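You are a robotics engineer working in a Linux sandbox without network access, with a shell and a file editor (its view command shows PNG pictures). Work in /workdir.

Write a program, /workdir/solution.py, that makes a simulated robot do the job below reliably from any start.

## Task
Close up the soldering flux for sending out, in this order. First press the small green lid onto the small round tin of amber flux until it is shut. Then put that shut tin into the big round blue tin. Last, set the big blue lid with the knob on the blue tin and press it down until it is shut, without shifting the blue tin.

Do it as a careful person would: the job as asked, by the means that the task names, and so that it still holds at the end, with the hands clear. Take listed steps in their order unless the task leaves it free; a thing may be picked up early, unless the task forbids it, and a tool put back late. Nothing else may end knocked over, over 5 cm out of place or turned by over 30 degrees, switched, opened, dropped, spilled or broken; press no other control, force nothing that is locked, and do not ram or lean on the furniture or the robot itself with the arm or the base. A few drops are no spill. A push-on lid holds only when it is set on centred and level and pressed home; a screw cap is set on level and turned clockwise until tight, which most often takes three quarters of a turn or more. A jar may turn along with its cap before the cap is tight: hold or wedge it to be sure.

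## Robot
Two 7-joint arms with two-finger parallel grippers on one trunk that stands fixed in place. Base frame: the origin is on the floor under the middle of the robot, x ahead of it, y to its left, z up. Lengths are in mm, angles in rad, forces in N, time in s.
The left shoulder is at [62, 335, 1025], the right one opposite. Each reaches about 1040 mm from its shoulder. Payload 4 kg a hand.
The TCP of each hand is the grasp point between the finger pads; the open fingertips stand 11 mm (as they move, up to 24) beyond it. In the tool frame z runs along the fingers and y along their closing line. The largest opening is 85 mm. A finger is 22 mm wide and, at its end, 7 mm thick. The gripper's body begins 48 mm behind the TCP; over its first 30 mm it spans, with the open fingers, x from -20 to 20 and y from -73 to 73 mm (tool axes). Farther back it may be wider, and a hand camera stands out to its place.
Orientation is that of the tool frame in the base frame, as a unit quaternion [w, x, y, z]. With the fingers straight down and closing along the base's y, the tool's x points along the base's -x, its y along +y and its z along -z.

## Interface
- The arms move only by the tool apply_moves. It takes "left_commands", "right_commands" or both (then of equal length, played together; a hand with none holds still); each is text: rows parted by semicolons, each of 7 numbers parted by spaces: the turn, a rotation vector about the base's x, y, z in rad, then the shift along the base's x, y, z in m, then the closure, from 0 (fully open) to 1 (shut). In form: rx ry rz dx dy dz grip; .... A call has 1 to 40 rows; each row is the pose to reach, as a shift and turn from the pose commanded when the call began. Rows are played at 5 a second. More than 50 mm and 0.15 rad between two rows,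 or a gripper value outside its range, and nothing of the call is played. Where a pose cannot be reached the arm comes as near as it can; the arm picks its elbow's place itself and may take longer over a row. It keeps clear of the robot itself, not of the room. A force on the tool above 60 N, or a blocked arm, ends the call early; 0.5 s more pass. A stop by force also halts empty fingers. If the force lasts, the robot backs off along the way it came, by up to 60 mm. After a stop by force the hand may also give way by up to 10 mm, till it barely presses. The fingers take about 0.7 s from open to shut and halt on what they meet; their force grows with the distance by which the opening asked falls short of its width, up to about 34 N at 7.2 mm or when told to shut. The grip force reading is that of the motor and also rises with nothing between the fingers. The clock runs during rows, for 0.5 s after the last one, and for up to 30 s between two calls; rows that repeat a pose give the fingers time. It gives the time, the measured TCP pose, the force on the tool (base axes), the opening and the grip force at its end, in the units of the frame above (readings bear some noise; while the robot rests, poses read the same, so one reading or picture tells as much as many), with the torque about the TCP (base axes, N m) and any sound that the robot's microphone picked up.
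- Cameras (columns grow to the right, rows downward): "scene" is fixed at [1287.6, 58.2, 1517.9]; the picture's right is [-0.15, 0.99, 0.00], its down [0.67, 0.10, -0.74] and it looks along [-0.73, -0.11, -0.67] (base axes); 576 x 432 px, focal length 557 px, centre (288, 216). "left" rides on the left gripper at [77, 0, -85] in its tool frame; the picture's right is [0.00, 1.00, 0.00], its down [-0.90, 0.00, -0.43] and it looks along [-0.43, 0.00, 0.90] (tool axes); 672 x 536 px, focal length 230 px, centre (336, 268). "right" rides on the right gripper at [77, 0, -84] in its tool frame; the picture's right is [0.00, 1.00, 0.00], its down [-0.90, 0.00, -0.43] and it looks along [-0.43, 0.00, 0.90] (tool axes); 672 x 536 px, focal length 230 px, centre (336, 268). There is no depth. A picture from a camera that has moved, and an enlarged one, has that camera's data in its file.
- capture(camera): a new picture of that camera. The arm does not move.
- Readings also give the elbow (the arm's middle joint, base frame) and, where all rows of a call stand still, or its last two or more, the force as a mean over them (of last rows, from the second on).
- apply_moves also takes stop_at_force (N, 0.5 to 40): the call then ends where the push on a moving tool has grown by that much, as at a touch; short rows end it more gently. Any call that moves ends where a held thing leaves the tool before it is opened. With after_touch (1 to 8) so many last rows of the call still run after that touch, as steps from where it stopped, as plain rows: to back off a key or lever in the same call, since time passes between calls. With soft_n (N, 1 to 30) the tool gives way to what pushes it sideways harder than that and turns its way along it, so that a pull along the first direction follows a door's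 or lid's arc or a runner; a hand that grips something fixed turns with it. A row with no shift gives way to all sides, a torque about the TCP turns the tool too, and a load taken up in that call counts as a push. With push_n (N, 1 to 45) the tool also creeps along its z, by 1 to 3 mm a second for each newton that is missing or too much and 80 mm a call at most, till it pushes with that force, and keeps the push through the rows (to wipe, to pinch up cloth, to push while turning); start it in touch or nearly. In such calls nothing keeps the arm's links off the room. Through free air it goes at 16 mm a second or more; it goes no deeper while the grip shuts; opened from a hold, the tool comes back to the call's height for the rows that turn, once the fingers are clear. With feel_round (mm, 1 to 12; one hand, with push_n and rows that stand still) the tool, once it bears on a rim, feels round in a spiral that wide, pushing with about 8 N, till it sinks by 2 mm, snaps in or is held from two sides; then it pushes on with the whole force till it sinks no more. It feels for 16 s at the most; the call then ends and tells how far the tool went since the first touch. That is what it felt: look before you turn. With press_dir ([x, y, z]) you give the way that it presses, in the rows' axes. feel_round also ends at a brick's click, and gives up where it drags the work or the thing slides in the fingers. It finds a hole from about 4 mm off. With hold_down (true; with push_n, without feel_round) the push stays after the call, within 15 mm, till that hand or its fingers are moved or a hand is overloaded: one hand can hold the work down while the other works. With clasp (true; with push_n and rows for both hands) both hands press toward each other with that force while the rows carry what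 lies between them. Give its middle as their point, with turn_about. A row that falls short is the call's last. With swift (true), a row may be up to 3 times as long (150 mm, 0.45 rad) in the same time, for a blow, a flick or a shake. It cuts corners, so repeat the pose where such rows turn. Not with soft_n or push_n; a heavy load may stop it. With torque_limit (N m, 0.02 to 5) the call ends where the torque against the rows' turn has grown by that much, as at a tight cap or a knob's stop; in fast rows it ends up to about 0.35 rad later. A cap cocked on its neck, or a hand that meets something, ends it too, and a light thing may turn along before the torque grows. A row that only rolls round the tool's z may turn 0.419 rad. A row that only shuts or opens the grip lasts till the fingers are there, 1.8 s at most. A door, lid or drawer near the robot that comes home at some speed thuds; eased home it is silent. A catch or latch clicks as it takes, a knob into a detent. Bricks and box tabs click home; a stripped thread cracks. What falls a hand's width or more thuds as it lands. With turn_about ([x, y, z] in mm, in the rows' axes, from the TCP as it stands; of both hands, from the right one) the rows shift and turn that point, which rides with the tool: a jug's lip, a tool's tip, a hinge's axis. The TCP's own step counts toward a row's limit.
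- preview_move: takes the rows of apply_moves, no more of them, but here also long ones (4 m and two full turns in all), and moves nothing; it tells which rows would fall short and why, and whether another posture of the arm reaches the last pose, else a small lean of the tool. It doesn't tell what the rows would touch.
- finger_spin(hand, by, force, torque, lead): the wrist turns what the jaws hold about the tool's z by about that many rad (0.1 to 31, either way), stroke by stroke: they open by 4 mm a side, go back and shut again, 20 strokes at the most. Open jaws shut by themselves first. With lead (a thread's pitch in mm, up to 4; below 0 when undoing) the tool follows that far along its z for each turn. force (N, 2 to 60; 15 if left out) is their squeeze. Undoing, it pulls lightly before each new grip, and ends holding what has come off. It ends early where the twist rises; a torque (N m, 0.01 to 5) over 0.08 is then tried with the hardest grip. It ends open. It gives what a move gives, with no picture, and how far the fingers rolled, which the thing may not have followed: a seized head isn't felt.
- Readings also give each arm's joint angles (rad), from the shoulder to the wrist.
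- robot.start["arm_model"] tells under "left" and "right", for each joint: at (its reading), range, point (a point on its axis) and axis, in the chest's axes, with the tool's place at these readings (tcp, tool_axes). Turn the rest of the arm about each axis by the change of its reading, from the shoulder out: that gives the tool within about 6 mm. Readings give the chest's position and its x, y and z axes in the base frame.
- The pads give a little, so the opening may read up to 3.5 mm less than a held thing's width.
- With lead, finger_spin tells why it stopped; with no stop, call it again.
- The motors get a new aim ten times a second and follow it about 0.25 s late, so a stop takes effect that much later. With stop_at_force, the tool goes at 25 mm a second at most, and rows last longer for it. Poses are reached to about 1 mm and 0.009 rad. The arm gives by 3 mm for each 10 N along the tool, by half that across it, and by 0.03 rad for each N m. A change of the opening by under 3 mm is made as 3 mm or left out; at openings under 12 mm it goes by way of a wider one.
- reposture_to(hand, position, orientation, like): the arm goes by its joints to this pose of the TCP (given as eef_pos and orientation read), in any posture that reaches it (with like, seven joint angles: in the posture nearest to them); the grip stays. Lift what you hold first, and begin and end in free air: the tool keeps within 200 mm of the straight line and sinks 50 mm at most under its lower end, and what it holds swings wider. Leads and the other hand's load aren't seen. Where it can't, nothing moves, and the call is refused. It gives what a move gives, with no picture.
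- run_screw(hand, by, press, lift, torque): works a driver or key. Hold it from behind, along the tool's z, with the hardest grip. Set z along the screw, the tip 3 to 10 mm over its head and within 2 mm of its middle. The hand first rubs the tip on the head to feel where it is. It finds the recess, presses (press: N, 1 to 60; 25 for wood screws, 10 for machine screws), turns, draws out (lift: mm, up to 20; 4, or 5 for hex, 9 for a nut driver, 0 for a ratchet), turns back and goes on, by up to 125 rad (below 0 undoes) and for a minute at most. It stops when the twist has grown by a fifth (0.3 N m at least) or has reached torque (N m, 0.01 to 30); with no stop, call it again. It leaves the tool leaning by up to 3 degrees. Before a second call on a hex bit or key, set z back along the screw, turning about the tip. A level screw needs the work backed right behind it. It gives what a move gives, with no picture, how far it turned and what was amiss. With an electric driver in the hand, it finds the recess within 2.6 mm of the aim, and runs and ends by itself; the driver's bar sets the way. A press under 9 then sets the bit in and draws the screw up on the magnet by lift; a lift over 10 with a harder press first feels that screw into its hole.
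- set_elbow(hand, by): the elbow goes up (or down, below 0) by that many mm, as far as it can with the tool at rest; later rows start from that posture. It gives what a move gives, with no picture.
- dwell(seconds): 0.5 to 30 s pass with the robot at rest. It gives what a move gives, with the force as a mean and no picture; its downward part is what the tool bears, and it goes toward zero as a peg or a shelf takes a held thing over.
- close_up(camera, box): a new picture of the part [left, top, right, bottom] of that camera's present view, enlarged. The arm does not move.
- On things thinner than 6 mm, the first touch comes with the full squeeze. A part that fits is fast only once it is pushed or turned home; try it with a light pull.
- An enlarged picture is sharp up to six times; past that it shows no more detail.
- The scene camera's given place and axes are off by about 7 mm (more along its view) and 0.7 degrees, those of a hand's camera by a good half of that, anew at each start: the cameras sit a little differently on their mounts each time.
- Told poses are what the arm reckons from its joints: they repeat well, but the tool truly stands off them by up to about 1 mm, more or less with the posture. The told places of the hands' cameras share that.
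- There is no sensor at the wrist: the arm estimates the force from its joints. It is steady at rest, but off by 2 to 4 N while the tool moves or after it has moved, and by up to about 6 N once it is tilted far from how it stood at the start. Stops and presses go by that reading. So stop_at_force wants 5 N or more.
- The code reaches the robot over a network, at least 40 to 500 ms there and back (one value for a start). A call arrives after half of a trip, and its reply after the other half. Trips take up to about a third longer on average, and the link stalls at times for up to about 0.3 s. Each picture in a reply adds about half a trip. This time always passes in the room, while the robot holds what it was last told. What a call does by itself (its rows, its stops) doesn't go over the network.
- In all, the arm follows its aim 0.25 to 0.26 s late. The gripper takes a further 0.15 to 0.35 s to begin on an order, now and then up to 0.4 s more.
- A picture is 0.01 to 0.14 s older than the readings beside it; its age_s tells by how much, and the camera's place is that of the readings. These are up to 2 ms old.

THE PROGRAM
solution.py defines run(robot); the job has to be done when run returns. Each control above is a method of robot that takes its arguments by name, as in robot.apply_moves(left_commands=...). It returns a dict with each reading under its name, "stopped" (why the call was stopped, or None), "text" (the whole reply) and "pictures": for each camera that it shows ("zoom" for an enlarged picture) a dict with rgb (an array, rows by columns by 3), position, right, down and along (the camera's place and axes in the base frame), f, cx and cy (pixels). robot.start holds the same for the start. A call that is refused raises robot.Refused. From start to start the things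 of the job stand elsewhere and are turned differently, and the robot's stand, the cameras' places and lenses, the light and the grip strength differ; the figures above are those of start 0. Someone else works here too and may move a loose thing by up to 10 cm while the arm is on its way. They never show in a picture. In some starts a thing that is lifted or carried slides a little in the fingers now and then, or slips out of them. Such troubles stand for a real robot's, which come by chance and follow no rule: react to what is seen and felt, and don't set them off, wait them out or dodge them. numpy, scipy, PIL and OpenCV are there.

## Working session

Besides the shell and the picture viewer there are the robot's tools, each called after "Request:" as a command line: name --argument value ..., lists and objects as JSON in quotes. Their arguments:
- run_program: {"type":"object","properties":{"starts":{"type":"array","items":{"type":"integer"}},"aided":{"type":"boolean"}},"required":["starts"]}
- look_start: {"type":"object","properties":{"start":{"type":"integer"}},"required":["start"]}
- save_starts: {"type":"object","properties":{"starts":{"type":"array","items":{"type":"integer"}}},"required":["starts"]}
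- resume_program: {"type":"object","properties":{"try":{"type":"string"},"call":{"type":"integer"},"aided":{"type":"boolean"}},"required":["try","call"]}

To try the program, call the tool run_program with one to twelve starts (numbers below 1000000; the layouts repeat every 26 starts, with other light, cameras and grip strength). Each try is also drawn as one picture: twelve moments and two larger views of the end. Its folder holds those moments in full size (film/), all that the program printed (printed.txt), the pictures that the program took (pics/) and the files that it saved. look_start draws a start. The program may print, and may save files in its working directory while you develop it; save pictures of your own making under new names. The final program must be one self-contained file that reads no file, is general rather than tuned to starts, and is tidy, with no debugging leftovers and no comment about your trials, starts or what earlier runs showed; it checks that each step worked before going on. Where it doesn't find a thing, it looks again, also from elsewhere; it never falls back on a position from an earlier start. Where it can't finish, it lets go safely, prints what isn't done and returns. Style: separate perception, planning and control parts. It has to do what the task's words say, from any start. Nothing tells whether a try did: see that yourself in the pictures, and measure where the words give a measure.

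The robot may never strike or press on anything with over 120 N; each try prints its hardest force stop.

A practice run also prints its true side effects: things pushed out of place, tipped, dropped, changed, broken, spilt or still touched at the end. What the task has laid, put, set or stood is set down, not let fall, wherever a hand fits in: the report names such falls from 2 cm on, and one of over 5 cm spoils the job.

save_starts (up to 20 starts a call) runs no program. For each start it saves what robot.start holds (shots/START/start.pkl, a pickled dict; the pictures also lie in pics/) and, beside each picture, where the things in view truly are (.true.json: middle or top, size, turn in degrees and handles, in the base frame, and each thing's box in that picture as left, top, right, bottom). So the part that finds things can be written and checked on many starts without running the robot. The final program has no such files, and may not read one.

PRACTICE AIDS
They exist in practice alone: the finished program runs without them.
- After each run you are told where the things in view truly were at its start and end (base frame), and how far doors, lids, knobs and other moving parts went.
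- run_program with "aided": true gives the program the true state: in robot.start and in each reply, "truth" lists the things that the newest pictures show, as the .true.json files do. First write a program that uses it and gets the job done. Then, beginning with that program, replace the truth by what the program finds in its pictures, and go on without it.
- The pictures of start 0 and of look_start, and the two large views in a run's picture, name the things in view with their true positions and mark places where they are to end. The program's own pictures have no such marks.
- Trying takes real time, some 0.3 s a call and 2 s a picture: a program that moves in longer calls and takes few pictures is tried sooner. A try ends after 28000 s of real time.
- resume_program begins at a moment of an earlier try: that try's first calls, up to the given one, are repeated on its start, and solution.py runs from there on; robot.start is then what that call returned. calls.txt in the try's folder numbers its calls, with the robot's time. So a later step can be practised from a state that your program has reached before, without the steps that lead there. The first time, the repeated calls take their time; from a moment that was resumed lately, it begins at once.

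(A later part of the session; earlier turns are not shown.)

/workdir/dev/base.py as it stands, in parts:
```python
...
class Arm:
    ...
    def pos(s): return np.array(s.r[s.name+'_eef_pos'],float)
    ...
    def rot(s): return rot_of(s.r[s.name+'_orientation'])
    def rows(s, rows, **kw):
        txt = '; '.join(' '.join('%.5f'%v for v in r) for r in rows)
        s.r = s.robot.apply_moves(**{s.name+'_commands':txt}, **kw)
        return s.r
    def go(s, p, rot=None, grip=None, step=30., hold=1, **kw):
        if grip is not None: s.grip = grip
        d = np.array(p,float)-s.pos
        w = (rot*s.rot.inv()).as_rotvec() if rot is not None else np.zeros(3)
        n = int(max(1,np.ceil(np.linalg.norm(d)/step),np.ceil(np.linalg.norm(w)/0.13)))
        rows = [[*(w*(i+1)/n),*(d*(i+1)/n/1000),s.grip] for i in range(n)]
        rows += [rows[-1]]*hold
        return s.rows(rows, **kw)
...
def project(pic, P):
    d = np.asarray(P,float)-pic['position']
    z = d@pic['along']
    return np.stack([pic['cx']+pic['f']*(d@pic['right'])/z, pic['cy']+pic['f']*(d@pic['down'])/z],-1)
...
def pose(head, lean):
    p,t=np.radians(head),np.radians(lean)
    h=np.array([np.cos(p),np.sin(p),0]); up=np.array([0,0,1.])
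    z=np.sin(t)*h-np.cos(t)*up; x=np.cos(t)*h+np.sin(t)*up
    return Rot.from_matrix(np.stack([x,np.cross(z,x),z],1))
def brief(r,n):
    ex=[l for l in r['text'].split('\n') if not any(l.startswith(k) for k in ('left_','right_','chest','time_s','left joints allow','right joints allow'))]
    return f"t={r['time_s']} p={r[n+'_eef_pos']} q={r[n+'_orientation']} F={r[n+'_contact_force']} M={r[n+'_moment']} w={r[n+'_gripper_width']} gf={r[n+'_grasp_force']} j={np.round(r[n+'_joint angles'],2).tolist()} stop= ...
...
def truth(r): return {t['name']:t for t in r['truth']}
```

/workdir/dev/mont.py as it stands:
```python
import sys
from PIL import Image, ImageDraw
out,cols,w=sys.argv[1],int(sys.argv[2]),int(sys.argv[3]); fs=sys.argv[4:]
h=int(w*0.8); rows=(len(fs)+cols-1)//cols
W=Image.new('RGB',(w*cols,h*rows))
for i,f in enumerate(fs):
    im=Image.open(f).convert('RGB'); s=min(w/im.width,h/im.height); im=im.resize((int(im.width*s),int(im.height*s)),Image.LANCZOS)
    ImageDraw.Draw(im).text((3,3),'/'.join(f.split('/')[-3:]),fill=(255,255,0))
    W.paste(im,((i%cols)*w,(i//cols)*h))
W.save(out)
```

```bash
cd /workdir; cat runs/004_start0/printed.txt | sed 's/ j=\[[^]]*\]//' | cut -c1-260;  python3 dev/mont.py m.png 4 500 $(ls runs/004_start0/pics/*zoom.png)
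```

```text
pre t=9.4 p=[829.1, -300.7, 829.7] q=[-0.009, 0.975, 0.041, 0.217] F=[-0.7, 0.2, 1.5] M=[-0.11, 0.14, -0.07] w=68.5 gf=0.1 stop=None []
pre2 t=10.7 p=[829.5, -299.1, 792.1] q=[-0.009, 0.975, 0.041, 0.217] F=[0.5, -0.4, 0.2] M=[0.0, 0.16, 0.04] w=68.5 gf=0.1 stop=None []
touch t=13.6 p=[829.3, -300.8, 779.6] q=[-0.01, 0.975, 0.044, 0.216] F=[-0.1, -0.3, 1.6] M=[-0.13, 0.22, 0.14] w=68.5 gf=0.9 stop=stopped in row 11 (right hand): the force on the tool changed by as much as was asked; the commanded pose now lies on the row's li
dwell t=14.9 p=[829.4, -300.7, 779.6] q=[-0.01, 0.975, 0.044, 0.216] F=[0.1, -0.2, 1.0] M=[-0.15, 0.22, 0.13] w=68.5 gf=0.1 stop=None []
up t=16.1 p=[828.9, -299.6, 783.3] q=[-0.01, 0.975, 0.044, 0.216] F=[-0.1, -0.5, 0.6] M=[-0.12, 0.09, 0.0] w=68.5 gf=0.0 stop=None []
close t=18.2 p=[829.0, -299.6, 783.7] q=[-0.01, 0.975, 0.044, 0.216] F=[0.0, -0.3, 1.3] M=[-0.13, 0.11, -0.02] w=58.4 gf=30.9 stop=None []
    grasp [('flux tin', [690.0, -241.0, 769.0], 0, [760.0, 778.0]), ('flux tin lid', [830.0, -300.0, 764.0], 0, [760.0, 768.0])]
lift t=20.5 p=[828.8, -299.8, 829.4] q=[-0.009, 0.976, 0.04, 0.215] F=[-0.8, -0.2, -0.1] M=[-0.08, -0.03, -0.06] w=58.4 gf=30.3 stop=None []
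    held [('flux tin', [690.0, -241.0, 769.0], 0, [760.0, 778.0]), ('flux tin lid', [830.0, -300.0, 810.0], 0, [806.0, 814.0])]
over t=23.5 p=[688.8, -241.0, 830.5] q=[-0.009, 0.975, 0.044, 0.215] F=[-1.1, 0.0, 0.1] M=[-0.1, -0.17, -0.07] w=58.4 gf=29.9 stop=None []
low t=24.7 p=[688.9, -241.5, 804.8] q=[-0.01, 0.975, 0.043, 0.219] F=[-0.2, -0.2, 0.3] M=[-0.08, 0.03, 0.08] w=58.4 gf=29.9 stop=None []
z802 t=26.0 p=[689.7, -241.6, 802.1] q=[-0.01, 0.975, 0.043, 0.219] F=[-0.5, 0.4, 0.6] M=[-0.2, 0.02, 0.07] w=58.4 gf=30.4 stop=None []
z800 t=27.4 p=[690.1, -241.5, 801.9] q=[-0.011, 0.975, 0.044, 0.219] F=[-0.7, 0.3, 3.5] M=[-0.19, 0.08, 0.1] w=58.4 gf=30.0 stop=None []
z798 t=28.8 p=[690.1, -241.3, 801.7] q=[-0.011, 0.975, 0.043, 0.22] F=[-2.5, -0.2, 6.6] M=[-0.14, 0.1, 0.11] w=58.4 gf=30.3 stop=None []
    set [('flux tin', [690.0, -241.0, 769.0], 0, [760.0, 778.0]), ('flux tin lid', [691.0, -241.0, 782.0], 0, [778.0, 786.0])]
z796 t=30.9 p=[690.2, -241.4, 801.7] q=[-0.012, 0.974, 0.043, 0.221] F=[-2.7, -0.5, 8.9] M=[-0.1, 0.1, 0.1] w=58.4 gf=30.1 stop=None []
z794 t=32.2 p=[690.7, -241.5, 801.0] q=[-0.012, 0.974, 0.042, 0.222] F=[-2.1, -0.5, 10.5] M=[-0.11, 0.13, 0.08] w=58.4 gf=29.5 stop=None []
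z792 t=33.6 p=[691.5, -241.4, 800.1] q=[-0.013, 0.974, 0.042, 0.222] F=[-2.3, -0.9, 11.3] M=[-0.04, 0.11, 0.11] w=58.4 gf=29.5 stop=None []
    set [('flux tin', [691.0, -241.0, 769.0], 0, [760.0, 778.0]), ('flux tin lid', [692.0, -241.0, 781.0], 3, [775.0, 787.0])]
z790 t=35.7 p=[691.8, -241.4, 799.0] q=[-0.013, 0.974, 0.042, 0.223] F=[-1.8, -1.0, 12.4] M=[-0.01, 0.1, 0.13] w=58.4 gf=30.1 stop=None []
z788 t=37.0 p=[692.3, -241.6, 798.2] q=[-0.014, 0.973, 0.042, 0.225] F=[-1.2, -0.8, 13.3] M=[0.03, 0.08, 0.08] w=58.4 gf=30.0 stop=None []
more t=38.4 p=[692.4, -241.1, 796.4] q=[-0.013, 0.973, 0.042, 0.225] F=[-2.4, -0.4, 15.0] M=[0.04, 0.08, 0.09] w=58.4 gf=29.6 stop=None []
more t=39.7 p=[692.3, -241.0, 796.3] q=[-0.012, 0.973, 0.042, 0.225] F=[-3.1, -0.4, 16.4] M=[-0.03, 0.08, 0.11] w=58.4 gf=29.7 stop=None []
more t=41.1 p=[692.4, -241.1, 796.1] q=[-0.012, 0.973, 0.042, 0.226] F=[-4.4, -0.7, 19.2] M=[-0.02, 0.11, 0.1] w=58.4 gf=29.3 stop=None []
more t=42.4 p=[691.9, -241.1, 789.5] q=[-0.009, 0.974, 0.044, 0.224] F=[-2.8, -0.6, 14.3] M=[-0.16, 0.08, 0.0] w=58.0 gf=28.7 stop=None []
    set [('flux tin', [692.0, -241.0, 769.0], 0, [760.0, 778.0]), ('flux tin lid', [692.0, -241.0, 777.0], 1, [773.0, 782.0])]
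    set [('flux tin', [692.0, -241.0, 769.0], 0, [760.0, 778.0]), ('flux tin lid', [692.0, -241.0, 777.0], 1, [773.0, 782.0])]
open t=45.6 p=[689.1, -241.3, 781.7] q=[-0.008, 0.975, 0.045, 0.218] F=[-0.7, -0.5, 0.1] M=[0.02, -0.09, -0.04] w=72.0 gf=0.1 stop=None []
away t=46.9 p=[689.1, -241.5, 841.8] q=[-0.008, 0.975, 0.045, 0.218] F=[-0.3, -0.9, 0.0] M=[-0.1, 0.12, -0.02] w=71.5 gf=0.1 stop=None []
    after [('flux tin', [692.0, -241.0, 769.0], 0, [760.0, 778.0]), ('flux tin lid', [692.0, -241.0, 777.0], 0, [773.0, 781.0])]
    after [('flux tin', [692.0, -241.0, 769.0], 0, [760.0, 778.0]), ('flux tin lid', [692.0, -241.0, 777.0], 0, [773.0, 781.0])]
```

View /workdir/m.png

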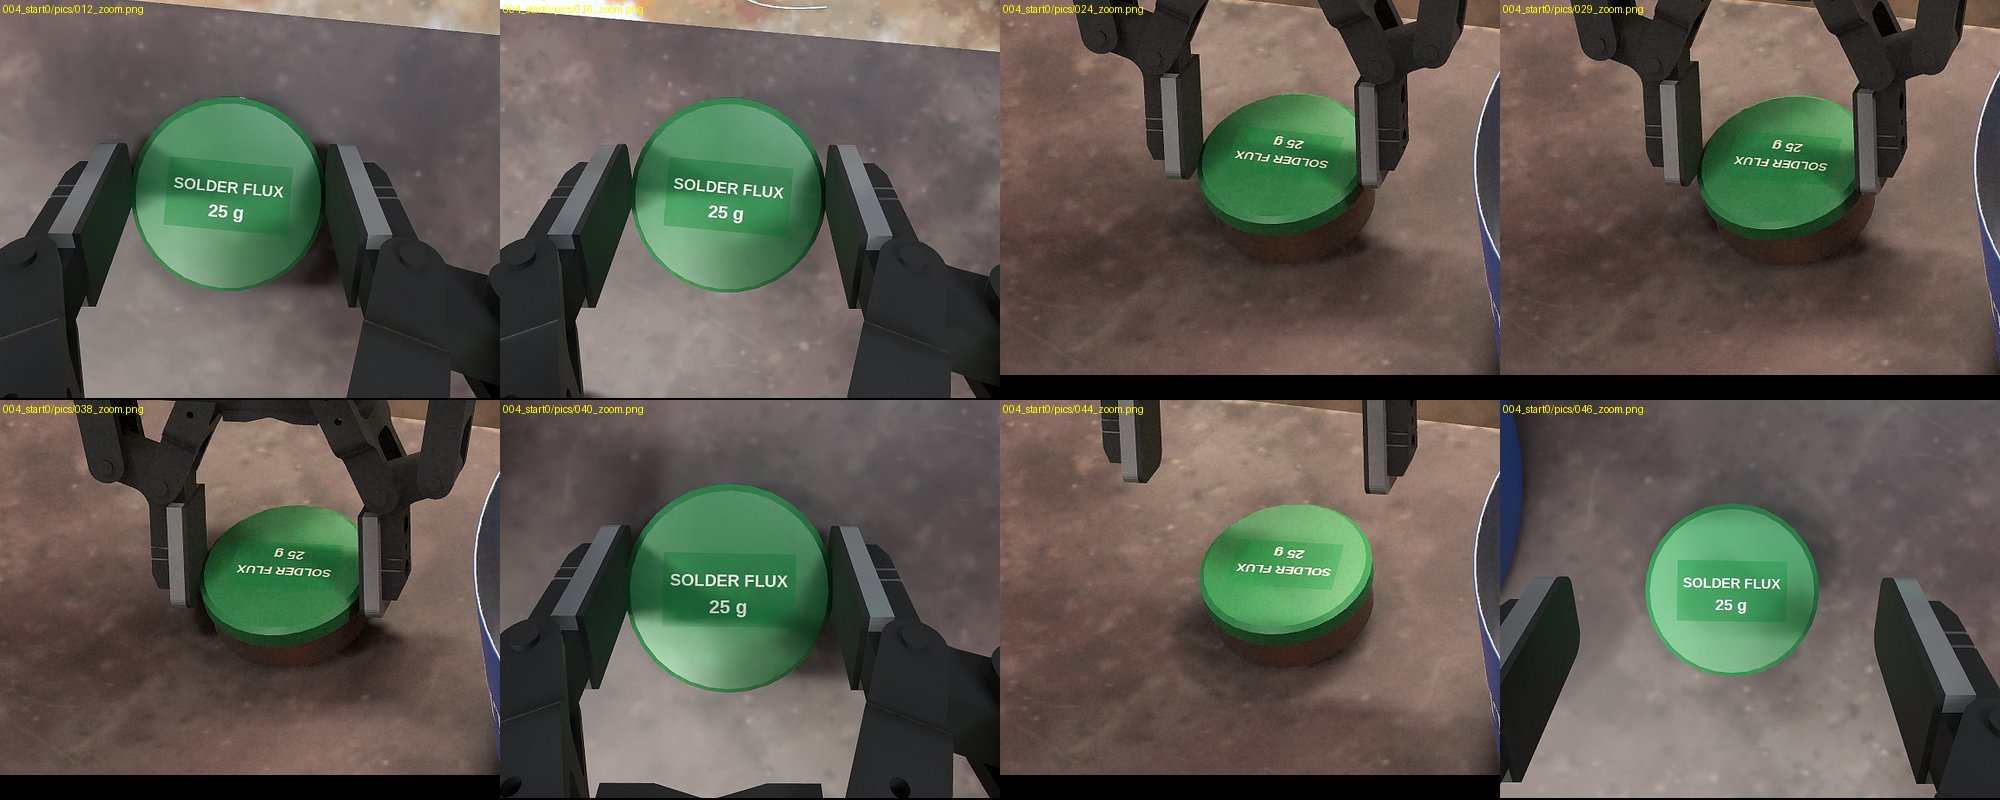

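```bash
cd /workdir; ls . dev runs; grep -n "touch" runs/004_start0/printed.txt | cut -c150-900; tail -8 runs/004_start0/calls.txt
cat dev/base.py > solution.py; cat >> solution.py <<'EOF'
def G(w): return float(np.clip(1-w/85.,0,1))
def run(robot):
    out=[]
    R=Arm(robot,'right'); L=Arm(robot,'left'); R.grip=G(72)
    def shot(A,tag,zoom=None,k=4,cam=None):
        cam=cam or A.name
        r=robot.capture(camera=cam); p=r['pictures'][cam]
        out.append((tag,cam,A.pos,A.rot.as_matrix(),p))
        for P in zoom or []:
            u,v=project(p,P); W,H=p['cx'],p['cy']
            u=np.clip(u,W/k,2*W-W/k); v=np.clip(v,H/k,2*H-H/k)
            z=robot.close_up(camera=cam,box=[int(u-W/k),int(v-H/k),int(u+W/k),int(v+H/k)])
            out.append((tag+'z',cam,A.pos,A.rot.as_matrix(),z['pictures']['zoom']))
        t=truth(r); print('   ',tag,[(n,t[n]['centre'],t[n]['tilt'],t[n]['foot_top_z']) for n in t if 'flux' in n])
        return r
    def P(tag,r): print(tag,brief(r,'right'))
    R.r=robot.dwell(seconds=0.5)
    o=pose(5,25); h=np.array([np.cos(np.radians(5)),np.sin(np.radians(5)),0])
    c=np.array([692,-241,0])
    P('shut',R.go(c+[0,0,820],o,1.0,hold=4))
    P('touch',R.go(c+[0,0,795],o,step=2,stop_at_force=6))
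    for i in range(7):
        P('more',R.rows([[0,0,0,0,0,-0.002*(j+1)/2,R.grip] for j in range(2)]+[[0,0,0,0,0,-0.002,R.grip]]*2))
        if R.r['right_contact_force'][2]>45: break
    shot(R,'set',[[690,-241,780]],6,cam='scene')
    P('up',R.rows([[0,0,0,0,0,0.01*(j+1),R.grip] for j in range(4)]))
    P('open',R.go(c+[0,0,830],o,G(68),hold=3))
    shot(R,'after',[[690,-241,780]],3)
    P('down',R.go(c-1*h+[0,0,793],o))
    P('close',R.go(R.pos,None,G(48),hold=4))
    P('lift',R.go(c+[0,0,830],o))
    shot(R,'lift',[[690,-241,810]],6,cam='scene')
    shot(R,'lift',[[690,-241,810]],2.5)
    pickle.dump(out,open('explore.pkl','wb'))
EOF
```

```text
.:
dev
m.png
pics
runs
shots
solution.py
start0

dev:
base.py
mont.py

runs:
002_start0
003_start0
004_start0
1.03, 0.36, 0.61, -0.15] stop=stopped in row 11 (right hand): the force on the tool changed by as much as was asked; the commanded pose now lies on the row's line, as far along as the tool got ["stopped in row 11 (right hand): the force on the tool changed by as much as was asked; the commanded pose now lies on the row's line, as far along as the tool got"]
34 43.4 s capture
35 43.7 s close_up
36 45.6 s apply_moves
37 46.9 s apply_moves
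38 47.2 s capture
39 47.5 s close_up
40 47.9 s capture
41 48.3 s close_up
```

Request:
resume_program --try "004_start0" --call 37 --aided true

```text
start 0: the program ran to its end; ended at 75 s after 23 calls; force stops 0; side effects: flux lid is still touched; picture: runs/005_start0/film.png
truly, at the start (base frame, mm): flux tin middle [690.0, -241.0, 769.0], turned 52.0 degrees; spares tin middle [711.0, -64.0, 802.0], turned 17.0 degrees; lid middle [740.0, 250.0, 777.0], turned -90.0 degrees
truly, at the end (base frame, mm): flux tin middle [692.0, -241.0, 769.0], turned 55.0 degrees; spares tin middle [711.0, -64.0, 802.0], turned 17.0 degrees; lid middle [740.0, 250.0, 777.0], turned -90.0 degrees; flux tin lid middle [693.0, -240.0, 814.0], turned -85.0 degrees; new power switch button middle [946.0, -215.0, 765.0], slid to -0.0 (shut 0.0, open 3.0); new power switch middle [957.0, -228.0, 766.0], turned 130.0 degrees; teal cross screwdriver middle [1043.0, -188.0, 774.0], turned 38.0 degrees; solder wire middle [1048.0, -225.0, 767.0]; red meter lead middle [903.0, 53.0, 763.0]; fan bottom plate middle [1004.0, -464.0, 787.0], turned -68.0 degrees; red meter probe middle [999.0, 75.0, 766.0], turned 180.0 degrees
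truly, parts that move: new power switch button slides from 0 (shut) to 3 (open) mm: -0 at the start, -0 to -0 on the way, -0 at the end
=[-0.009, 0.975, 0.045, 0.215] F=[-1.9, -1.1, 5.7] M=[-0.06, 0.0, 0.06] w=0.0 gf=23.3 j=[0.08, 0.8, -0.13, 1.61, 0.37, 0.32, -0.38] stop=None []
more t=57.5 p=[693.2, -240.3, 807.0] q=[-0.009, 0.975, 0.045, 0.217] F=[-2.3, -1.3, 8.2] M=[-0.08, 0.01, 0.05] w=0.0 gf=23.6 j=[0.08, 0.8, -0.12, 1.62, 0.37, 0.31, -0.38] stop=None []
more t=59.0 p=[693.2, -240.3, 806.9] q=[-0.009, 0.975, 0.045, 0.217] F=[-3.5, -1.6, 11.0] M=[-0.08, 0.05, 0.06] w=0.0 gf=24.0 j=[0.08, 0.8, -0.12, 1.62, 0.37, 0.31, -0.38] stop=None []
more t=60.6 p=[693.2, -240.3, 806.8] q=[-0.009, 0.975, 0.045, 0.218] F=[-4.8, -1.8, 13.9] M=[-0.09, 0.07, 0.05] w=0.0 gf=24.0 j=[0.08, 0.8, -0.12, 1.62, 0.37, 0.31, -0.38] stop=None []
more t=62.1 p=[693.2, -240.2, 806.7] q=[-0.009, 0.975, 0.045, 0.218] F=[-6.1, -2.3, 16.7] M=[-0.08, 0.09, 0.07] w=0.0 gf=23.3 j=[0.08, 0.8, -0.12, 1.62, 0.37, 0.31, -0.38] stop=None []
more t=63.6 p=[693.2, -240.2, 806.6] q=[-0.009, 0.975, 0.044, 0.219] F=[-7.3, -2.3, 19.5] M=[-0.1, 0.14, 0.06] w=0.0 gf=23.5 j=[0.08, 0.8, -0.12, 1.62, 0.37, 0.3, -0.38] stop=None []
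    set [('flux tin', [692.0, -241.0, 769.0], 0, [760.0, 778.0]), ('flux tin lid', [693.0, -241.0, 777.0], 0, [773.0, 781.0])]
up t=65.9 p=[692.0, -240.9, 833.0] q=[-0.009, 0.976, 0.044, 0.214] F=[-1.7, -0.9, -0.1] M=[-0.08, -0.09, 0.03] w=0.0 gf=27.8 j=[0.06, 0.75, -0.15, 1.6, 0.35, 0.38, -0.35] stop=None []
open t=67.5 p=[692.4, -241.1, 830.1] q=[-0.009, 0.975, 0.041, 0.218] F=[-0.7, -0.4, 0.6] M=[-0.07, 0.1, 0.04] w=68.0 gf=0.0 j=[0.07, 0.76, -0.14, 1.61, 0.35, 0.36, -0.37] stop=None []
    after [('flux tin', [692.0, -241.0, 769.0], 0, [760.0, 778.0]), ('flux tin lid', [691.0, -241.0, 777.0], 0, [773.0, 781.0])]
down t=69.6 p=[690.8, -241.4, 792.9] q=[-0.01, 0.975, 0.045, 0.216] F=[-0.4, -1.3, -0.1] M=[0.01, 0.09, 0.1] w=68.0 gf=0.1 j=[0.08, 0.82, -0.1, 1.63, 0.36, 0.28, -0.38] stop=None []
close t=71.9 p=[690.8, -241.4, 793.3] q=[-0.01, 0.975, 0.045, 0.216] F=[-0.4, -1.3, 0.4] M=[0.03, 0.08, 0.1] w=57.5 gf=29.0 j=[0.08, 0.82, -0.11, 1.63, 0.36, 0.28, -0.38] stop=None []
lift t=73.3 p=[692.5, -240.4, 829.9] q=[-0.009, 0.976, 0.041, 0.215] F=[-0.5, -0.4, -0.4] M=[-0.18, -0.03, 0.04] w=57.5 gf=29.4 j=[0.07, 0.76, -0.14, 1.6, 0.35, 0.37, -0.36] stop=None []
    lift [('flux tin', [692.0, -241.0, 769.0], 0, [760.0, 778.0]), ('flux tin lid', [693.0, -240.0, 814.0], 0, [810.0, 818.0])]
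    lift [('flux tin', [692.0, -241.0, 769.0], 0, [760.0, 778.0]), ('flux tin lid', [693.0, -240.0, 814.0], 0, [810.0, 818.0])]
```

```bash
cd /workdir; python3 - <<'EOF'
s=open('solution.py').read()
a=s.index("    for i in range(7):"); b=s.index("    shot(R,'set',[[690,-241,780]],6")
s=s[:a]+"""    for F in (15,22,28,34,40,45):
        P('push%d'%F,R.rows([[0,0,0,0,0,0,R.grip]]*8,push_n=F,press_dir=[0,0,-1]))
"""+s[b:]
s=s.replace("print(tag,brief(r,'right'))","print(tag,brief(r,'right').replace(' j=','\\t j='))")
open('solution.py','w').write(s)
EOF
```

```text
(no output)
```

Request:
resume_program --try "004_start0" --call 37 --aided true

```text
start 0: the program ran to its end; ended at 78 s after 22 calls; force stops 0; side effects: flux lid is still touched; picture: runs/006_start0/film.png
truly, at the start (base frame, mm): flux tin middle [690.0, -241.0, 769.0], turned 52.0 degrees; spares tin middle [711.0, -64.0, 802.0], turned 17.0 degrees; lid middle [740.0, 250.0, 777.0], turned -90.0 degrees
truly, at the end (base frame, mm): flux tin middle [695.0, -241.0, 806.0], turned 55.0 degrees; spares tin middle [711.0, -64.0, 802.0], turned 17.0 degrees; lid middle [740.0, 250.0, 777.0], turned -90.0 degrees; flux tin lid middle [695.0, -241.0, 813.0], turned -85.0 degrees; new power switch button middle [946.0, -215.0, 765.0], slid to -0.0 (shut 0.0, open 3.0); new power switch middle [957.0, -228.0, 766.0], turned 130.0 degrees; teal cross screwdriver middle [1043.0, -188.0, 774.0], turned 38.0 degrees; solder wire middle [1048.0, -225.0, 767.0]; red meter lead middle [903.0, 53.0, 763.0]; fan bottom plate middle [1004.0, -464.0, 787.0], turned -68.0 degrees; red meter probe middle [999.0, 75.0, 766.0], turned 180.0 degrees
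truly, parts that move: new power switch button slides from 0 (shut) to 3 (open) mm: -0 at the start, -0 to -0 on the way, -0 at the end
14.8] M=[-0.14, 0.08, 0.02] w=0.0 gf=24.1	 j=[0.08, 0.8, -0.12, 1.62, 0.37, 0.3, -0.38] stop=None []
push22 t=57.5 p=[695.7, -239.8, 805.6] q=[-0.01, 0.974, 0.044, 0.222] F=[-5.8, -0.3, 21.7] M=[-0.19, -0.03, -0.02] w=0.0 gf=23.9	 j=[0.08, 0.8, -0.12, 1.62, 0.37, 0.3, -0.38] stop=None ['heard: snap']
push28 t=59.9 p=[695.7, -239.8, 805.5] q=[-0.01, 0.974, 0.045, 0.223] F=[-9.9, -1.2, 29.2] M=[-0.18, 0.07, -0.01] w=0.0 gf=23.5	 j=[0.08, 0.8, -0.11, 1.62, 0.37, 0.29, -0.38] stop=None []
push34 t=62.2 p=[695.7, -239.8, 805.5] q=[-0.01, 0.974, 0.045, 0.224] F=[-12.0, -1.5, 33.5] M=[-0.18, 0.11, 0.0] w=0.0 gf=23.9	 j=[0.08, 0.8, -0.11, 1.62, 0.37, 0.29, -0.38] stop=None []
push40 t=64.6 p=[695.7, -239.8, 805.4] q=[-0.011, 0.973, 0.045, 0.226] F=[-14.0, -1.7, 39.8] M=[-0.23, 0.13, -0.03] w=0.0 gf=24.0	 j=[0.08, 0.8, -0.11, 1.63, 0.37, 0.28, -0.38] stop=None []
push45 t=66.9 p=[698.4, -239.2, 805.4] q=[-0.01, 0.972, 0.044, 0.23] F=[-13.6, -1.4, 44.9] M=[-0.31, 0.14, -0.07] w=0.0 gf=24.0	 j=[0.09, 0.8, -0.1, 1.62, 0.37, 0.27, -0.39] stop=None []
    set [('flux tin', [698.0, -240.0, 769.0], 0, [760.0, 778.0]), ('flux tin lid', [698.0, -240.0, 776.0], 0, [772.0, 780.0])]
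up t=69.2 p=[692.2, -240.8, 810.7] q=[-0.009, 0.976, 0.045, 0.214] F=[-1.5, -0.4, -1.5] M=[-0.06, -0.19, -0.17] w=0.0 gf=27.3	 j=[0.07, 0.79, -0.13, 1.61, 0.36, 0.33, -0.37] stop=None []
open t=70.8 p=[693.0, -241.3, 830.2] q=[-0.009, 0.975, 0.041, 0.218] F=[-0.7, -0.4, 0.1] M=[-0.04, -0.02, -0.09] w=68.0 gf=0.0	 j=[0.07, 0.76, -0.14, 1.61, 0.35, 0.36, -0.36] stop=None []
    after [('flux tin', [694.0, -241.0, 769.0], 0, [760.0, 778.0]), ('flux tin lid', [694.0, -241.0, 776.0], 0, [772.0, 780.0])]
down t=72.8 p=[690.6, -240.5, 792.4] q=[-0.009, 0.976, 0.041, 0.215] F=[0.5, -0.4, 1.1] M=[-0.12, 0.14, -0.02] w=68.0 gf=0.2	 j=[0.09, 0.82, -0.1, 1.63, 0.36, 0.28, -0.38] stop=None []
close t=75.0 p=[690.6, -240.7, 792.8] q=[-0.008, 0.976, 0.041, 0.215] F=[0.5, -0.5, 1.8] M=[-0.14, 0.13, -0.01] w=57.5 gf=29.2	 j=[0.09, 0.82, -0.1, 1.63, 0.36, 0.28, -0.38] stop=None []
lift t=76.4 p=[691.4, -241.3, 830.0] q=[-0.01, 0.975, 0.045, 0.216] F=[-0.5, 0.2, -0.3] M=[-0.08, -0.03, 0.12] w=57.5 gf=29.3	 j=[0.06, 0.75, -0.14, 1.61, 0.34, 0.36, -0.35] stop=None []
    lift [('flux tin', [695.0, -241.0, 806.0], 0, [797.0, 815.0]), ('flux tin lid', [695.0, -241.0, 813.0], 0, [809.0, 817.0])]
    lift [('flux tin', [695.0, -241.0, 806.0], 0, [797.0, 815.0]), ('flux tin lid', [695.0, -241.0, 813.0], 0, [809.0, 817.0])]
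```

```bash
cd /workdir; cat runs/006_start0/printed.txt | sed 's/ j=\[[^]]*\]//' | cut -c1-420 | head -10
```

```text
shut t=49.9 p=[691.6, -241.7, 820.6] q=[-0.013, 0.975, 0.039, 0.218] F=[-0.8, -0.3, 0.7] M=[-0.06, 0.04, 0.07] w=0.0 gf=27.5	 stop=None []
touch t=52.9 p=[693.3, -240.3, 807.5] q=[-0.009, 0.976, 0.045, 0.214] F=[-0.9, -0.8, 1.0] M=[-0.07, 0.01, 0.06] w=0.0 gf=24.3	 stop=stopped in row 11 (right hand): the force on the tool changed by as much as was asked; the commanded pose now lies on the row's line, as far along as the tool got ["stopped in row 11 (right hand): the force on the tool changed by as much as was asked; the commanded pose now lies on the r
push15 t=55.2 p=[694.1, -240.1, 806.8] q=[-0.009, 0.975, 0.044, 0.219] F=[-4.1, -1.4, 14.8] M=[-0.14, 0.08, 0.02] w=0.0 gf=24.1	 stop=None []
push22 t=57.5 p=[695.7, -239.8, 805.6] q=[-0.01, 0.974, 0.044, 0.222] F=[-5.8, -0.3, 21.7] M=[-0.19, -0.03, -0.02] w=0.0 gf=23.9	 stop=None ['heard: snap']
push28 t=59.9 p=[695.7, -239.8, 805.5] q=[-0.01, 0.974, 0.045, 0.223] F=[-9.9, -1.2, 29.2] M=[-0.18, 0.07, -0.01] w=0.0 gf=23.5	 stop=None []
push34 t=62.2 p=[695.7, -239.8, 805.5] q=[-0.01, 0.974, 0.045, 0.224] F=[-12.0, -1.5, 33.5] M=[-0.18, 0.11, 0.0] w=0.0 gf=23.9	 stop=None []
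push40 t=64.6 p=[695.7, -239.8, 805.4] q=[-0.011, 0.973, 0.045, 0.226] F=[-14.0, -1.7, 39.8] M=[-0.23, 0.13, -0.03] w=0.0 gf=24.0	 stop=None []
push45 t=66.9 p=[698.4, -239.2, 805.4] q=[-0.01, 0.972, 0.044, 0.23] F=[-13.6, -1.4, 44.9] M=[-0.31, 0.14, -0.07] w=0.0 gf=24.0	 stop=None []
    set [('flux tin', [698.0, -240.0, 769.0], 0, [760.0, 778.0]), ('flux tin lid', [698.0, -240.0, 776.0], 0, [772.0, 780.0])]
up t=69.2 p=[692.2, -240.8, 810.7] q=[-0.009, 0.976, 0.045, 0.214] F=[-1.5, -0.4, -1.5] M=[-0.06, -0.19, -0.17] w=0.0 gf=27.3	 stop=None []
```

```bash
cd /workdir; cat >> dev/base.py <<'EOF'
def G(w): return float(np.clip(1-w/85.,0,1))
OUT=[]
def shot(A,tag,zoom=None,k=4,cam=None,names=('lid','spares tin')):
    cam=cam or A.name; robot=A.robot
    r=robot.capture(camera=cam); p=r['pictures'][cam]
    OUT.append((tag,cam,A.pos,A.rot.as_matrix(),p))
    for P in zoom or []:
        u,v=project(p,P); W,H=p['cx'],p['cy']
        u=np.clip(u,W/k,2*W-W/k); v=np.clip(v,H/k,2*H-H/k)
        z=robot.close_up(camera=cam,box=[int(u-W/k),int(v-H/k),int(u+W/k),int(v+H/k)])
        OUT.append((tag+'z',cam,A.pos,A.rot.as_matrix(),z['pictures']['zoom']))
    if 'truth' in r:
        t=truth(r); print('   ',tag,[(n,t[n]['centre'],t[n]['tilt'],t[n]['foot_top_z']) for n in t if n in names])
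    return r
def P(tag,r,n='left'):
    ex=[l[:70] for l in r['text'].split('\n') if not any(l.startswith(k) for k in ('left_','right_','chest','time_s','left joints allow','right joints allow'))]
    print(tag,r[n+'_eef_pos'],r[n+'_orientation'],'F',r[n+'_contact_force'],'w',r[n+'_gripper_width'],r[n+'_grasp_force'],ex or '')
def hv(a): return np.array([np.cos(np.radians(a)),np.sin(np.radians(a)),0])
EOF
cat dev/base.py > solution.py; cat >> solution.py <<'EOF'
def run(robot):
    L=Arm(robot,'left')
    L.go([600,250,1000],pose(-90,10))
    o=pose(-5,25)
    P('over',L.go([700,250,930],o))
    shot(L,'cal0')
    L.go([700,150,950],o*Rot.from_rotvec([0,0,1.0])); shot(L,'cal1')
    L.go([700,280,950],o*Rot.from_rotvec([0,0,-1.0])); shot(L,'cal2')
    L.go([700,120,960],pose(-20,25)); shot(L,'cal3')
    o2=pose(-28,25); h2=hv(-28)
    P('tin',L.go(np.array([711,-64,915])-30*h2,o2)); shot(L,'btin',[[711,-64,845]],1.5)
    L.go([700,150,950],o)
    h=hv(-5); c=np.array([740,250,0])
    P('lidview',L.go(c-30*h+[0,0,850],o,G(45),hold=3)); shot(L,'blid',[[740,250,790]],5)
    P('pre',L.go(c-2*h+[0,0,830],o))
    P('touch',L.go(c-2*h+[0,0,790],o,step=2,stop_at_force=6))
    P('up',L.go(L.pos+[0,0,4],o))
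    P('close',L.go(L.pos,None,1.0,hold=5)); z0=L.pos[2]
    shot(L,'grasp',[[740,250,790]],5); shot(L,'grasp',[[740,250,790]],6,cam='scene')
    P('lift',L.go(L.pos+[0,0,30],o)); shot(L,'held')
    P('lift',L.go(L.pos+[0,0,75],o))
    c=np.array([711,-64,0])-2*h2
    P('side',L.go(c+[0,110,z0+100],o2,step=20)); shot(L,'side')
    P('over',L.go(c+[0,0,z0+100],o2,step=20)); shot(L,'over')
    for z in (95,91,88):
        P('z%d'%z,L.go(c+[0,0,z0+z],o2))
    print('want',c,z0)
    for i in range(10):
        P('more',L.rows([[0,0,0,0,0,-0.002,L.grip]]*2))
        if L.r['left_contact_force'][2]>8: break
    shot(L,'set',[[711,-64,850]],2.5,cam='scene')
    pickle.dump(OUT,open('explore.pkl','wb'))
EOF
```

```text
(no output)
```

Request:
run_program --starts '[0]' --aided true

```text
start 0: the program ran to its end; ended at 62 s after 46 calls; force stops 0; side effects: none; picture: runs/007_start0/film.png
truly, at the start (base frame, mm): flux tin middle [690.0, -241.0, 769.0], turned 52.0 degrees; spares tin middle [711.0, -64.0, 802.0], turned 17.0 degrees; lid middle [740.0, 250.0, 777.0], turned -90.0 degrees
truly, at the end (base frame, mm): flux tin middle [690.0, -241.0, 769.0], turned 52.0 degrees; spares tin middle [711.0, -64.0, 802.0], turned 17.0 degrees; lid middle [711.0, -65.0, 849.0], turned -114.0 degrees; red meter lead middle [903.0, 53.0, 763.0]; flux tin lid middle [830.0, -300.0, 764.0], turned -90.0 degrees; new power switch button middle [946.0, -215.0, 765.0], slid to -0.0 (shut 0.0, open 3.0); new power switch middle [957.0, -228.0, 766.0], turned 130.0 degrees; red meter probe middle [999.0, 75.0, 766.0], turned 180.0 degrees; new power switch button middle [1024.0, -150.0, 765.0], slid to -0.0 (shut 0.0, open 3.0); teal cross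 screwdriver middle [1043.0, -188.0, 774.0], turned 38.0 degrees; new power switch middle [1034.0, -162.0, 766.0], turned 130.0 degrees; voltmeter dial middle [986.0, 150.0, 793.0], turned to 0.0 degrees (shut 0.0, open 90.0); blue voltmeter middle [1000.0, 150.0, 774.0], turned -90.0 degrees; black meter lead middle [925.0, 233.0, 763.0]; solder wire middle [1048.0, -225.0, 767.0]
truly, parts that move: voltmeter dial turns from 0 (shut) to 90 (open) degrees: 0 at the start, 0 to 0 on the way, 0 at the end; new power switch button slides from 0 (shut) to 3 (open) mm: -0 at the start, -0 to -0 on the way, -0 at the end
on the tool changed by as muc']
up [737.6, 249.7, 806.7] [0.01, 0.975, -0.043, 0.216] F [-0.3, -1.3, 0.1] w 45.2 0.0 
close [737.6, 249.5, 807.0] [0.009, 0.975, -0.04, 0.216] F [-1.8, -0.3, -0.2] w 20.9 33.7 
    grasp [('spares tin', [711.0, -64.0, 802.0], 0, [760.0, 845.0]), ('lid', [740.0, 249.0, 777.0], 0, [760.0, 794.0])]
    grasp [('spares tin', [711.0, -64.0, 802.0], 0, [760.0, 845.0]), ('lid', [740.0, 250.0, 777.0], 0, [760.0, 794.0])]
lift [737.6, 250.1, 836.4] [0.01, 0.976, -0.043, 0.215] F [-0.2, 0.6, -2.2] w 20.9 33.4 
    held [('spares tin', [711.0, -64.0, 802.0], 0, [760.0, 845.0]), ('lid', [740.0, 250.0, 806.0], 0, [789.0, 823.0])]
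lift [738.0, 250.2, 911.5] [0.01, 0.975, -0.044, 0.215] F [-1.0, -1.8, -2.8] w 20.9 33.8 
side [709.1, 46.7, 907.3] [0.051, 0.948, -0.233, 0.21] F [-0.9, -2.4, -1.6] w 20.9 33.4 
    side [('spares tin', [711.0, -64.0, 802.0], 0, [760.0, 845.0]), ('lid', [711.0, 46.0, 877.0], 0, [860.0, 894.0])]
over [709.0, -63.7, 906.4] [0.051, 0.947, -0.238, 0.211] F [-1.1, -0.1, -1.7] w 20.9 34.1 
    over [('spares tin', [711.0, -64.0, 802.0], 0, [760.0, 845.0]), ('lid', [711.0, -64.0, 877.0], 0, [859.0, 894.0])]
z95 [709.3, -62.6, 902.2] [0.051, 0.947, -0.237, 0.211] F [-0.8, -2.2, -0.5] w 20.9 32.8 
z91 [709.6, -63.0, 898.7] [0.057, 0.947, -0.236, 0.21] F [-0.6, -1.1, -2.3] w 20.9 34.3 
z88 [709.4, -63.0, 894.2] [0.05, 0.947, -0.237, 0.212] F [-1.1, -0.4, -2.0] w 20.9 34.2 
want [709.23410481 -63.06105687   0.        ] 807.0
more [709.2, -63.2, 892.8] [0.051, 0.946, -0.238, 0.212] F [-1.3, 0.2, -1.6] w 20.9 33.2 
more [709.1, -63.1, 890.7] [0.051, 0.946, -0.238, 0.212] F [-1.1, 0.5, -1.4] w 20.9 33.9 
more [708.6, -63.4, 888.8] [0.051, 0.946, -0.238, 0.212] F [-1.8, -0.7, -2.2] w 20.9 34.0 
more [708.9, -63.4, 886.5] [0.05, 0.947, -0.238, 0.211] F [-0.6, -0.7, -0.8] w 20.9 33.5 
more [708.9, -63.4, 884.8] [0.051, 0.946, -0.238, 0.212] F [-0.2, -0.6, -1.0] w 20.9 34.1 
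more [708.8, -63.2, 882.3] [0.051, 0.946, -0.238, 0.212] F [0.2, 0.6, -1.6] w 20.9 33.7 
more [708.9, -63.4, 880.8] [0.05, 0.947, -0.238, 0.211] F [0.1, -0.2, -1.3] w 20.9 33.6 
more [709.2, -63.2, 879.1] [0.052, 0.947, -0.238, 0.211] F [-0.9, 0.5, -0.2] w 20.9 33.9 
more [709.1, -63.3, 879.0] [0.052, 0.947, -0.237, 0.212] F [-1.3, 0.6, 2.0] w 20.9 34.1 
more [709.3, -63.3, 878.8] [0.053, 0.946, -0.238, 0.213] F [-2.3, 1.4, 3.8] w 20.9 33.9 
    set [('spares tin', [711.0, -64.0, 802.0], 0, [760.0, 845.0]), ('lid', [711.0, -65.0, 849.0], 0, [832.0, 866.0])]
```

```bash
cd /workdir; head -22 runs/007_start0/printed.txt | cut -c1-200;  python3 dev/mont.py m.png 4 500 $(ls runs/007_start0/pics/*.png | tail -13 | grep -v scene)
```

```text
over [700.8, 249.7, 929.7] [0.009, 0.975, -0.044, 0.218] F [-0.9, -1.0, 0.1] w 85.3 0.1 
    cal0 [('spares tin', [711.0, -64.0, 802.0], 0, [760.0, 845.0]), ('lid', [740.0, 250.0, 777.0], 0, [760.0, 794.0])]
    cal1 [('spares tin', [711.0, -64.0, 802.0], 0, [760.0, 845.0]), ('lid', [740.0, 250.0, 777.0], 0, [760.0, 794.0])]
    cal2 [('spares tin', [711.0, -64.0, 802.0], 0, [760.0, 845.0]), ('lid', [740.0, 250.0, 777.0], 0, [760.0, 794.0])]
    cal3 [('spares tin', [711.0, -64.0, 802.0], 0, [760.0, 845.0]), ('lid', [740.0, 250.0, 777.0], 0, [760.0, 794.0])]
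tin [685.1, -49.8, 914.9] [0.053, 0.948, -0.236, 0.209] F [-1.7, -0.7, -0.9] w 85.3 0.0 
    btin [('spares tin', [711.0, -64.0, 802.0], 0, [760.0, 845.0]), ('lid', [740.0, 250.0, 777.0], 0, [760.0, 794.0])]
lidview [710.3, 251.7, 850.1] [0.011, 0.975, -0.044, 0.217] F [0.1, -0.5, -1.2] w 45.2 0.1 
    blid [('spares tin', [711.0, -64.0, 802.0], 0, [760.0, 845.0]), ('lid', [740.0, 250.0, 777.0], 0, [760.0, 794.0])]
pre [738.2, 250.6, 829.4] [0.01, 0.975, -0.043, 0.216] F [-1.1, -1.0, -1.3] w 45.2 0.1 
touch [737.9, 249.7, 802.7] [0.01, 0.975, -0.043, 0.216] F [0.4, 0.0, 2.2] w 45.2 0.3 ['stopped in row 16 (left hand): the force on the tool changed by as muc']
up [737.6, 249.7, 806.7] [0.01, 0.975, -0.043, 0.216] F [-0.3, -1.3, 0.1] w 45.2 0.0 
close [737.6, 249.5, 807.0] [0.009, 0.975, -0.04, 0.216] F [-1.8, -0.3, -0.2] w 20.9 33.7 
    grasp [('spares tin', [711.0, -64.0, 802.0], 0, [760.0, 845.0]), ('lid', [740.0, 249.0, 777.0], 0, [760.0, 794.0])]
    grasp [('spares tin', [711.0, -64.0, 802.0], 0, [760.0, 845.0]), ('lid', [740.0, 250.0, 777.0], 0, [760.0, 794.0])]
lift [737.6, 250.1, 836.4] [0.01, 0.976, -0.043, 0.215] F [-0.2, 0.6, -2.2] w 20.9 33.4 
    held [('spares tin', [711.0, -64.0, 802.0], 0, [760.0, 845.0]), ('lid', [740.0, 250.0, 806.0], 0, [789.0, 823.0])]
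lift [738.0, 250.2, 911.5] [0.01, 0.975, -0.044, 0.215] F [-1.0, -1.8, -2.8] w 20.9 33.8 
side [709.1, 46.7, 907.3] [0.051, 0.948, -0.233, 0.21] F [-0.9, -2.4, -1.6] w 20.9 33.4 
    side [('spares tin', [711.0, -64.0, 802.0], 0, [760.0, 845.0]), ('lid', [711.0, 46.0, 877.0], 0, [860.0, 894.0])]
over [709.0, -63.7, 906.4] [0.051, 0.947, -0.238, 0.211] F [-1.1, -0.1, -1.7] w 20.9 34.1 
    over [('spares tin', [711.0, -64.0, 802.0], 0, [760.0, 845.0]), ('lid', [711.0, -64.0, 877.0], 0, [859.0, 894.0])]
```

View /workdir/m.png

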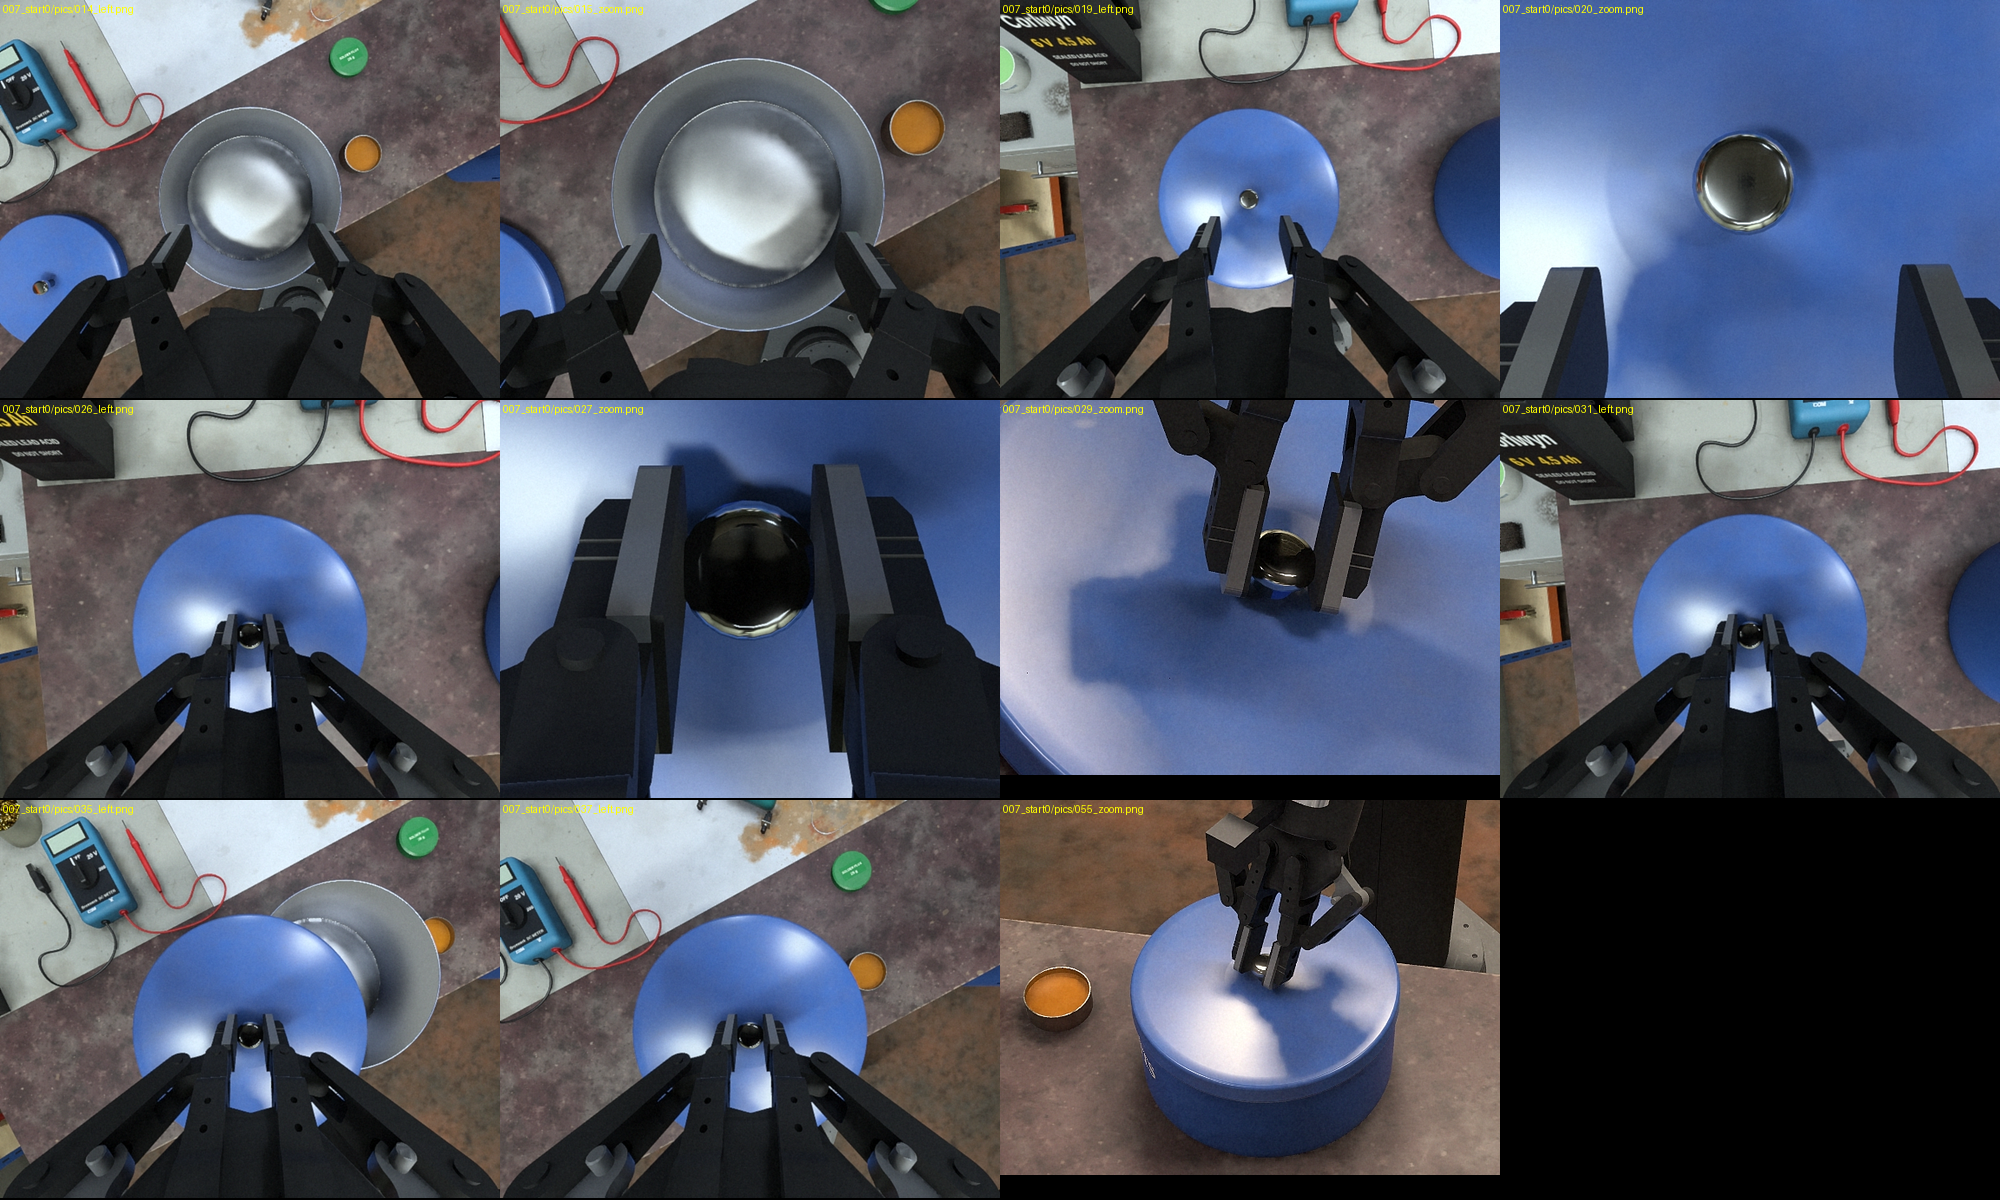

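```bash
cd /workdir; cat dev/base.py > solution.py; cat >> solution.py <<'EOF'
def run(robot):
    L=Arm(robot,'left'); L.r=robot.dwell(seconds=0.5); L.grip=1
    o2=pose(-28,25); h2=hv(-28); s2=hv(62)
    P('relax',L.rows([[0,0,0,0,0,0.002,1]]*2))
    P('open',L.rows([[0,0,0,0,0,0,G(45)]]*3)); L.grip=G(45)
    c=np.array([711,-64.5,0])
    P('up',L.go(c+[0,0,910],o2))
    P('shut',L.go(c+[0,0,905],o2,1.0,hold=4))
    P('touch',L.go(c+[0,0,880],o2,step=2,stop_at_force=6))
    def st(tag,d):
        F0=np.array(L.r['left_contact_force']); p0=L.pos
        d=np.array(d)/1000
        r=L.rows([[0,0,0,*(d/2),1]]+[[0,0,0,*d,1]]*4)
        F=np.array(r['left_contact_force'])
        B=np.array([h2,s2,[0,0,1]])
        print(tag,'F',np.round(B@F,1),'dF',np.round(B@(F-F0),1),'dp',np.round(B@(L.pos-p0),1),r['left_orientation'],[l for l in r['text'].split('\n') if 'heard' in l])
    for i in range(4): st('z',[0,0,-2])
    for i in range(3): st('-h',-1*h2)
    st('s',s2); st('-s',-s2)
    for i in range(12):
        F=np.array(L.r['left_contact_force'])
        if F[2]>44: break
        st('zh',np.array([0,0,-2.5])-1.2*h2+0.2*F*[1,1,0])
    shot(L,'set',[[711,-64,850]],2.5,cam='scene')
    for i in range(3): st('back',np.array([0,0,8])+3.8*h2)
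    P('up',L.rows([[0,0,0,0,0,0.01*(j+1),1] for j in range(6)]))
    shot(L,'after')
    pickle.dump(OUT,open('explore.pkl','wb'))
EOF
```

```text
(no output)
```

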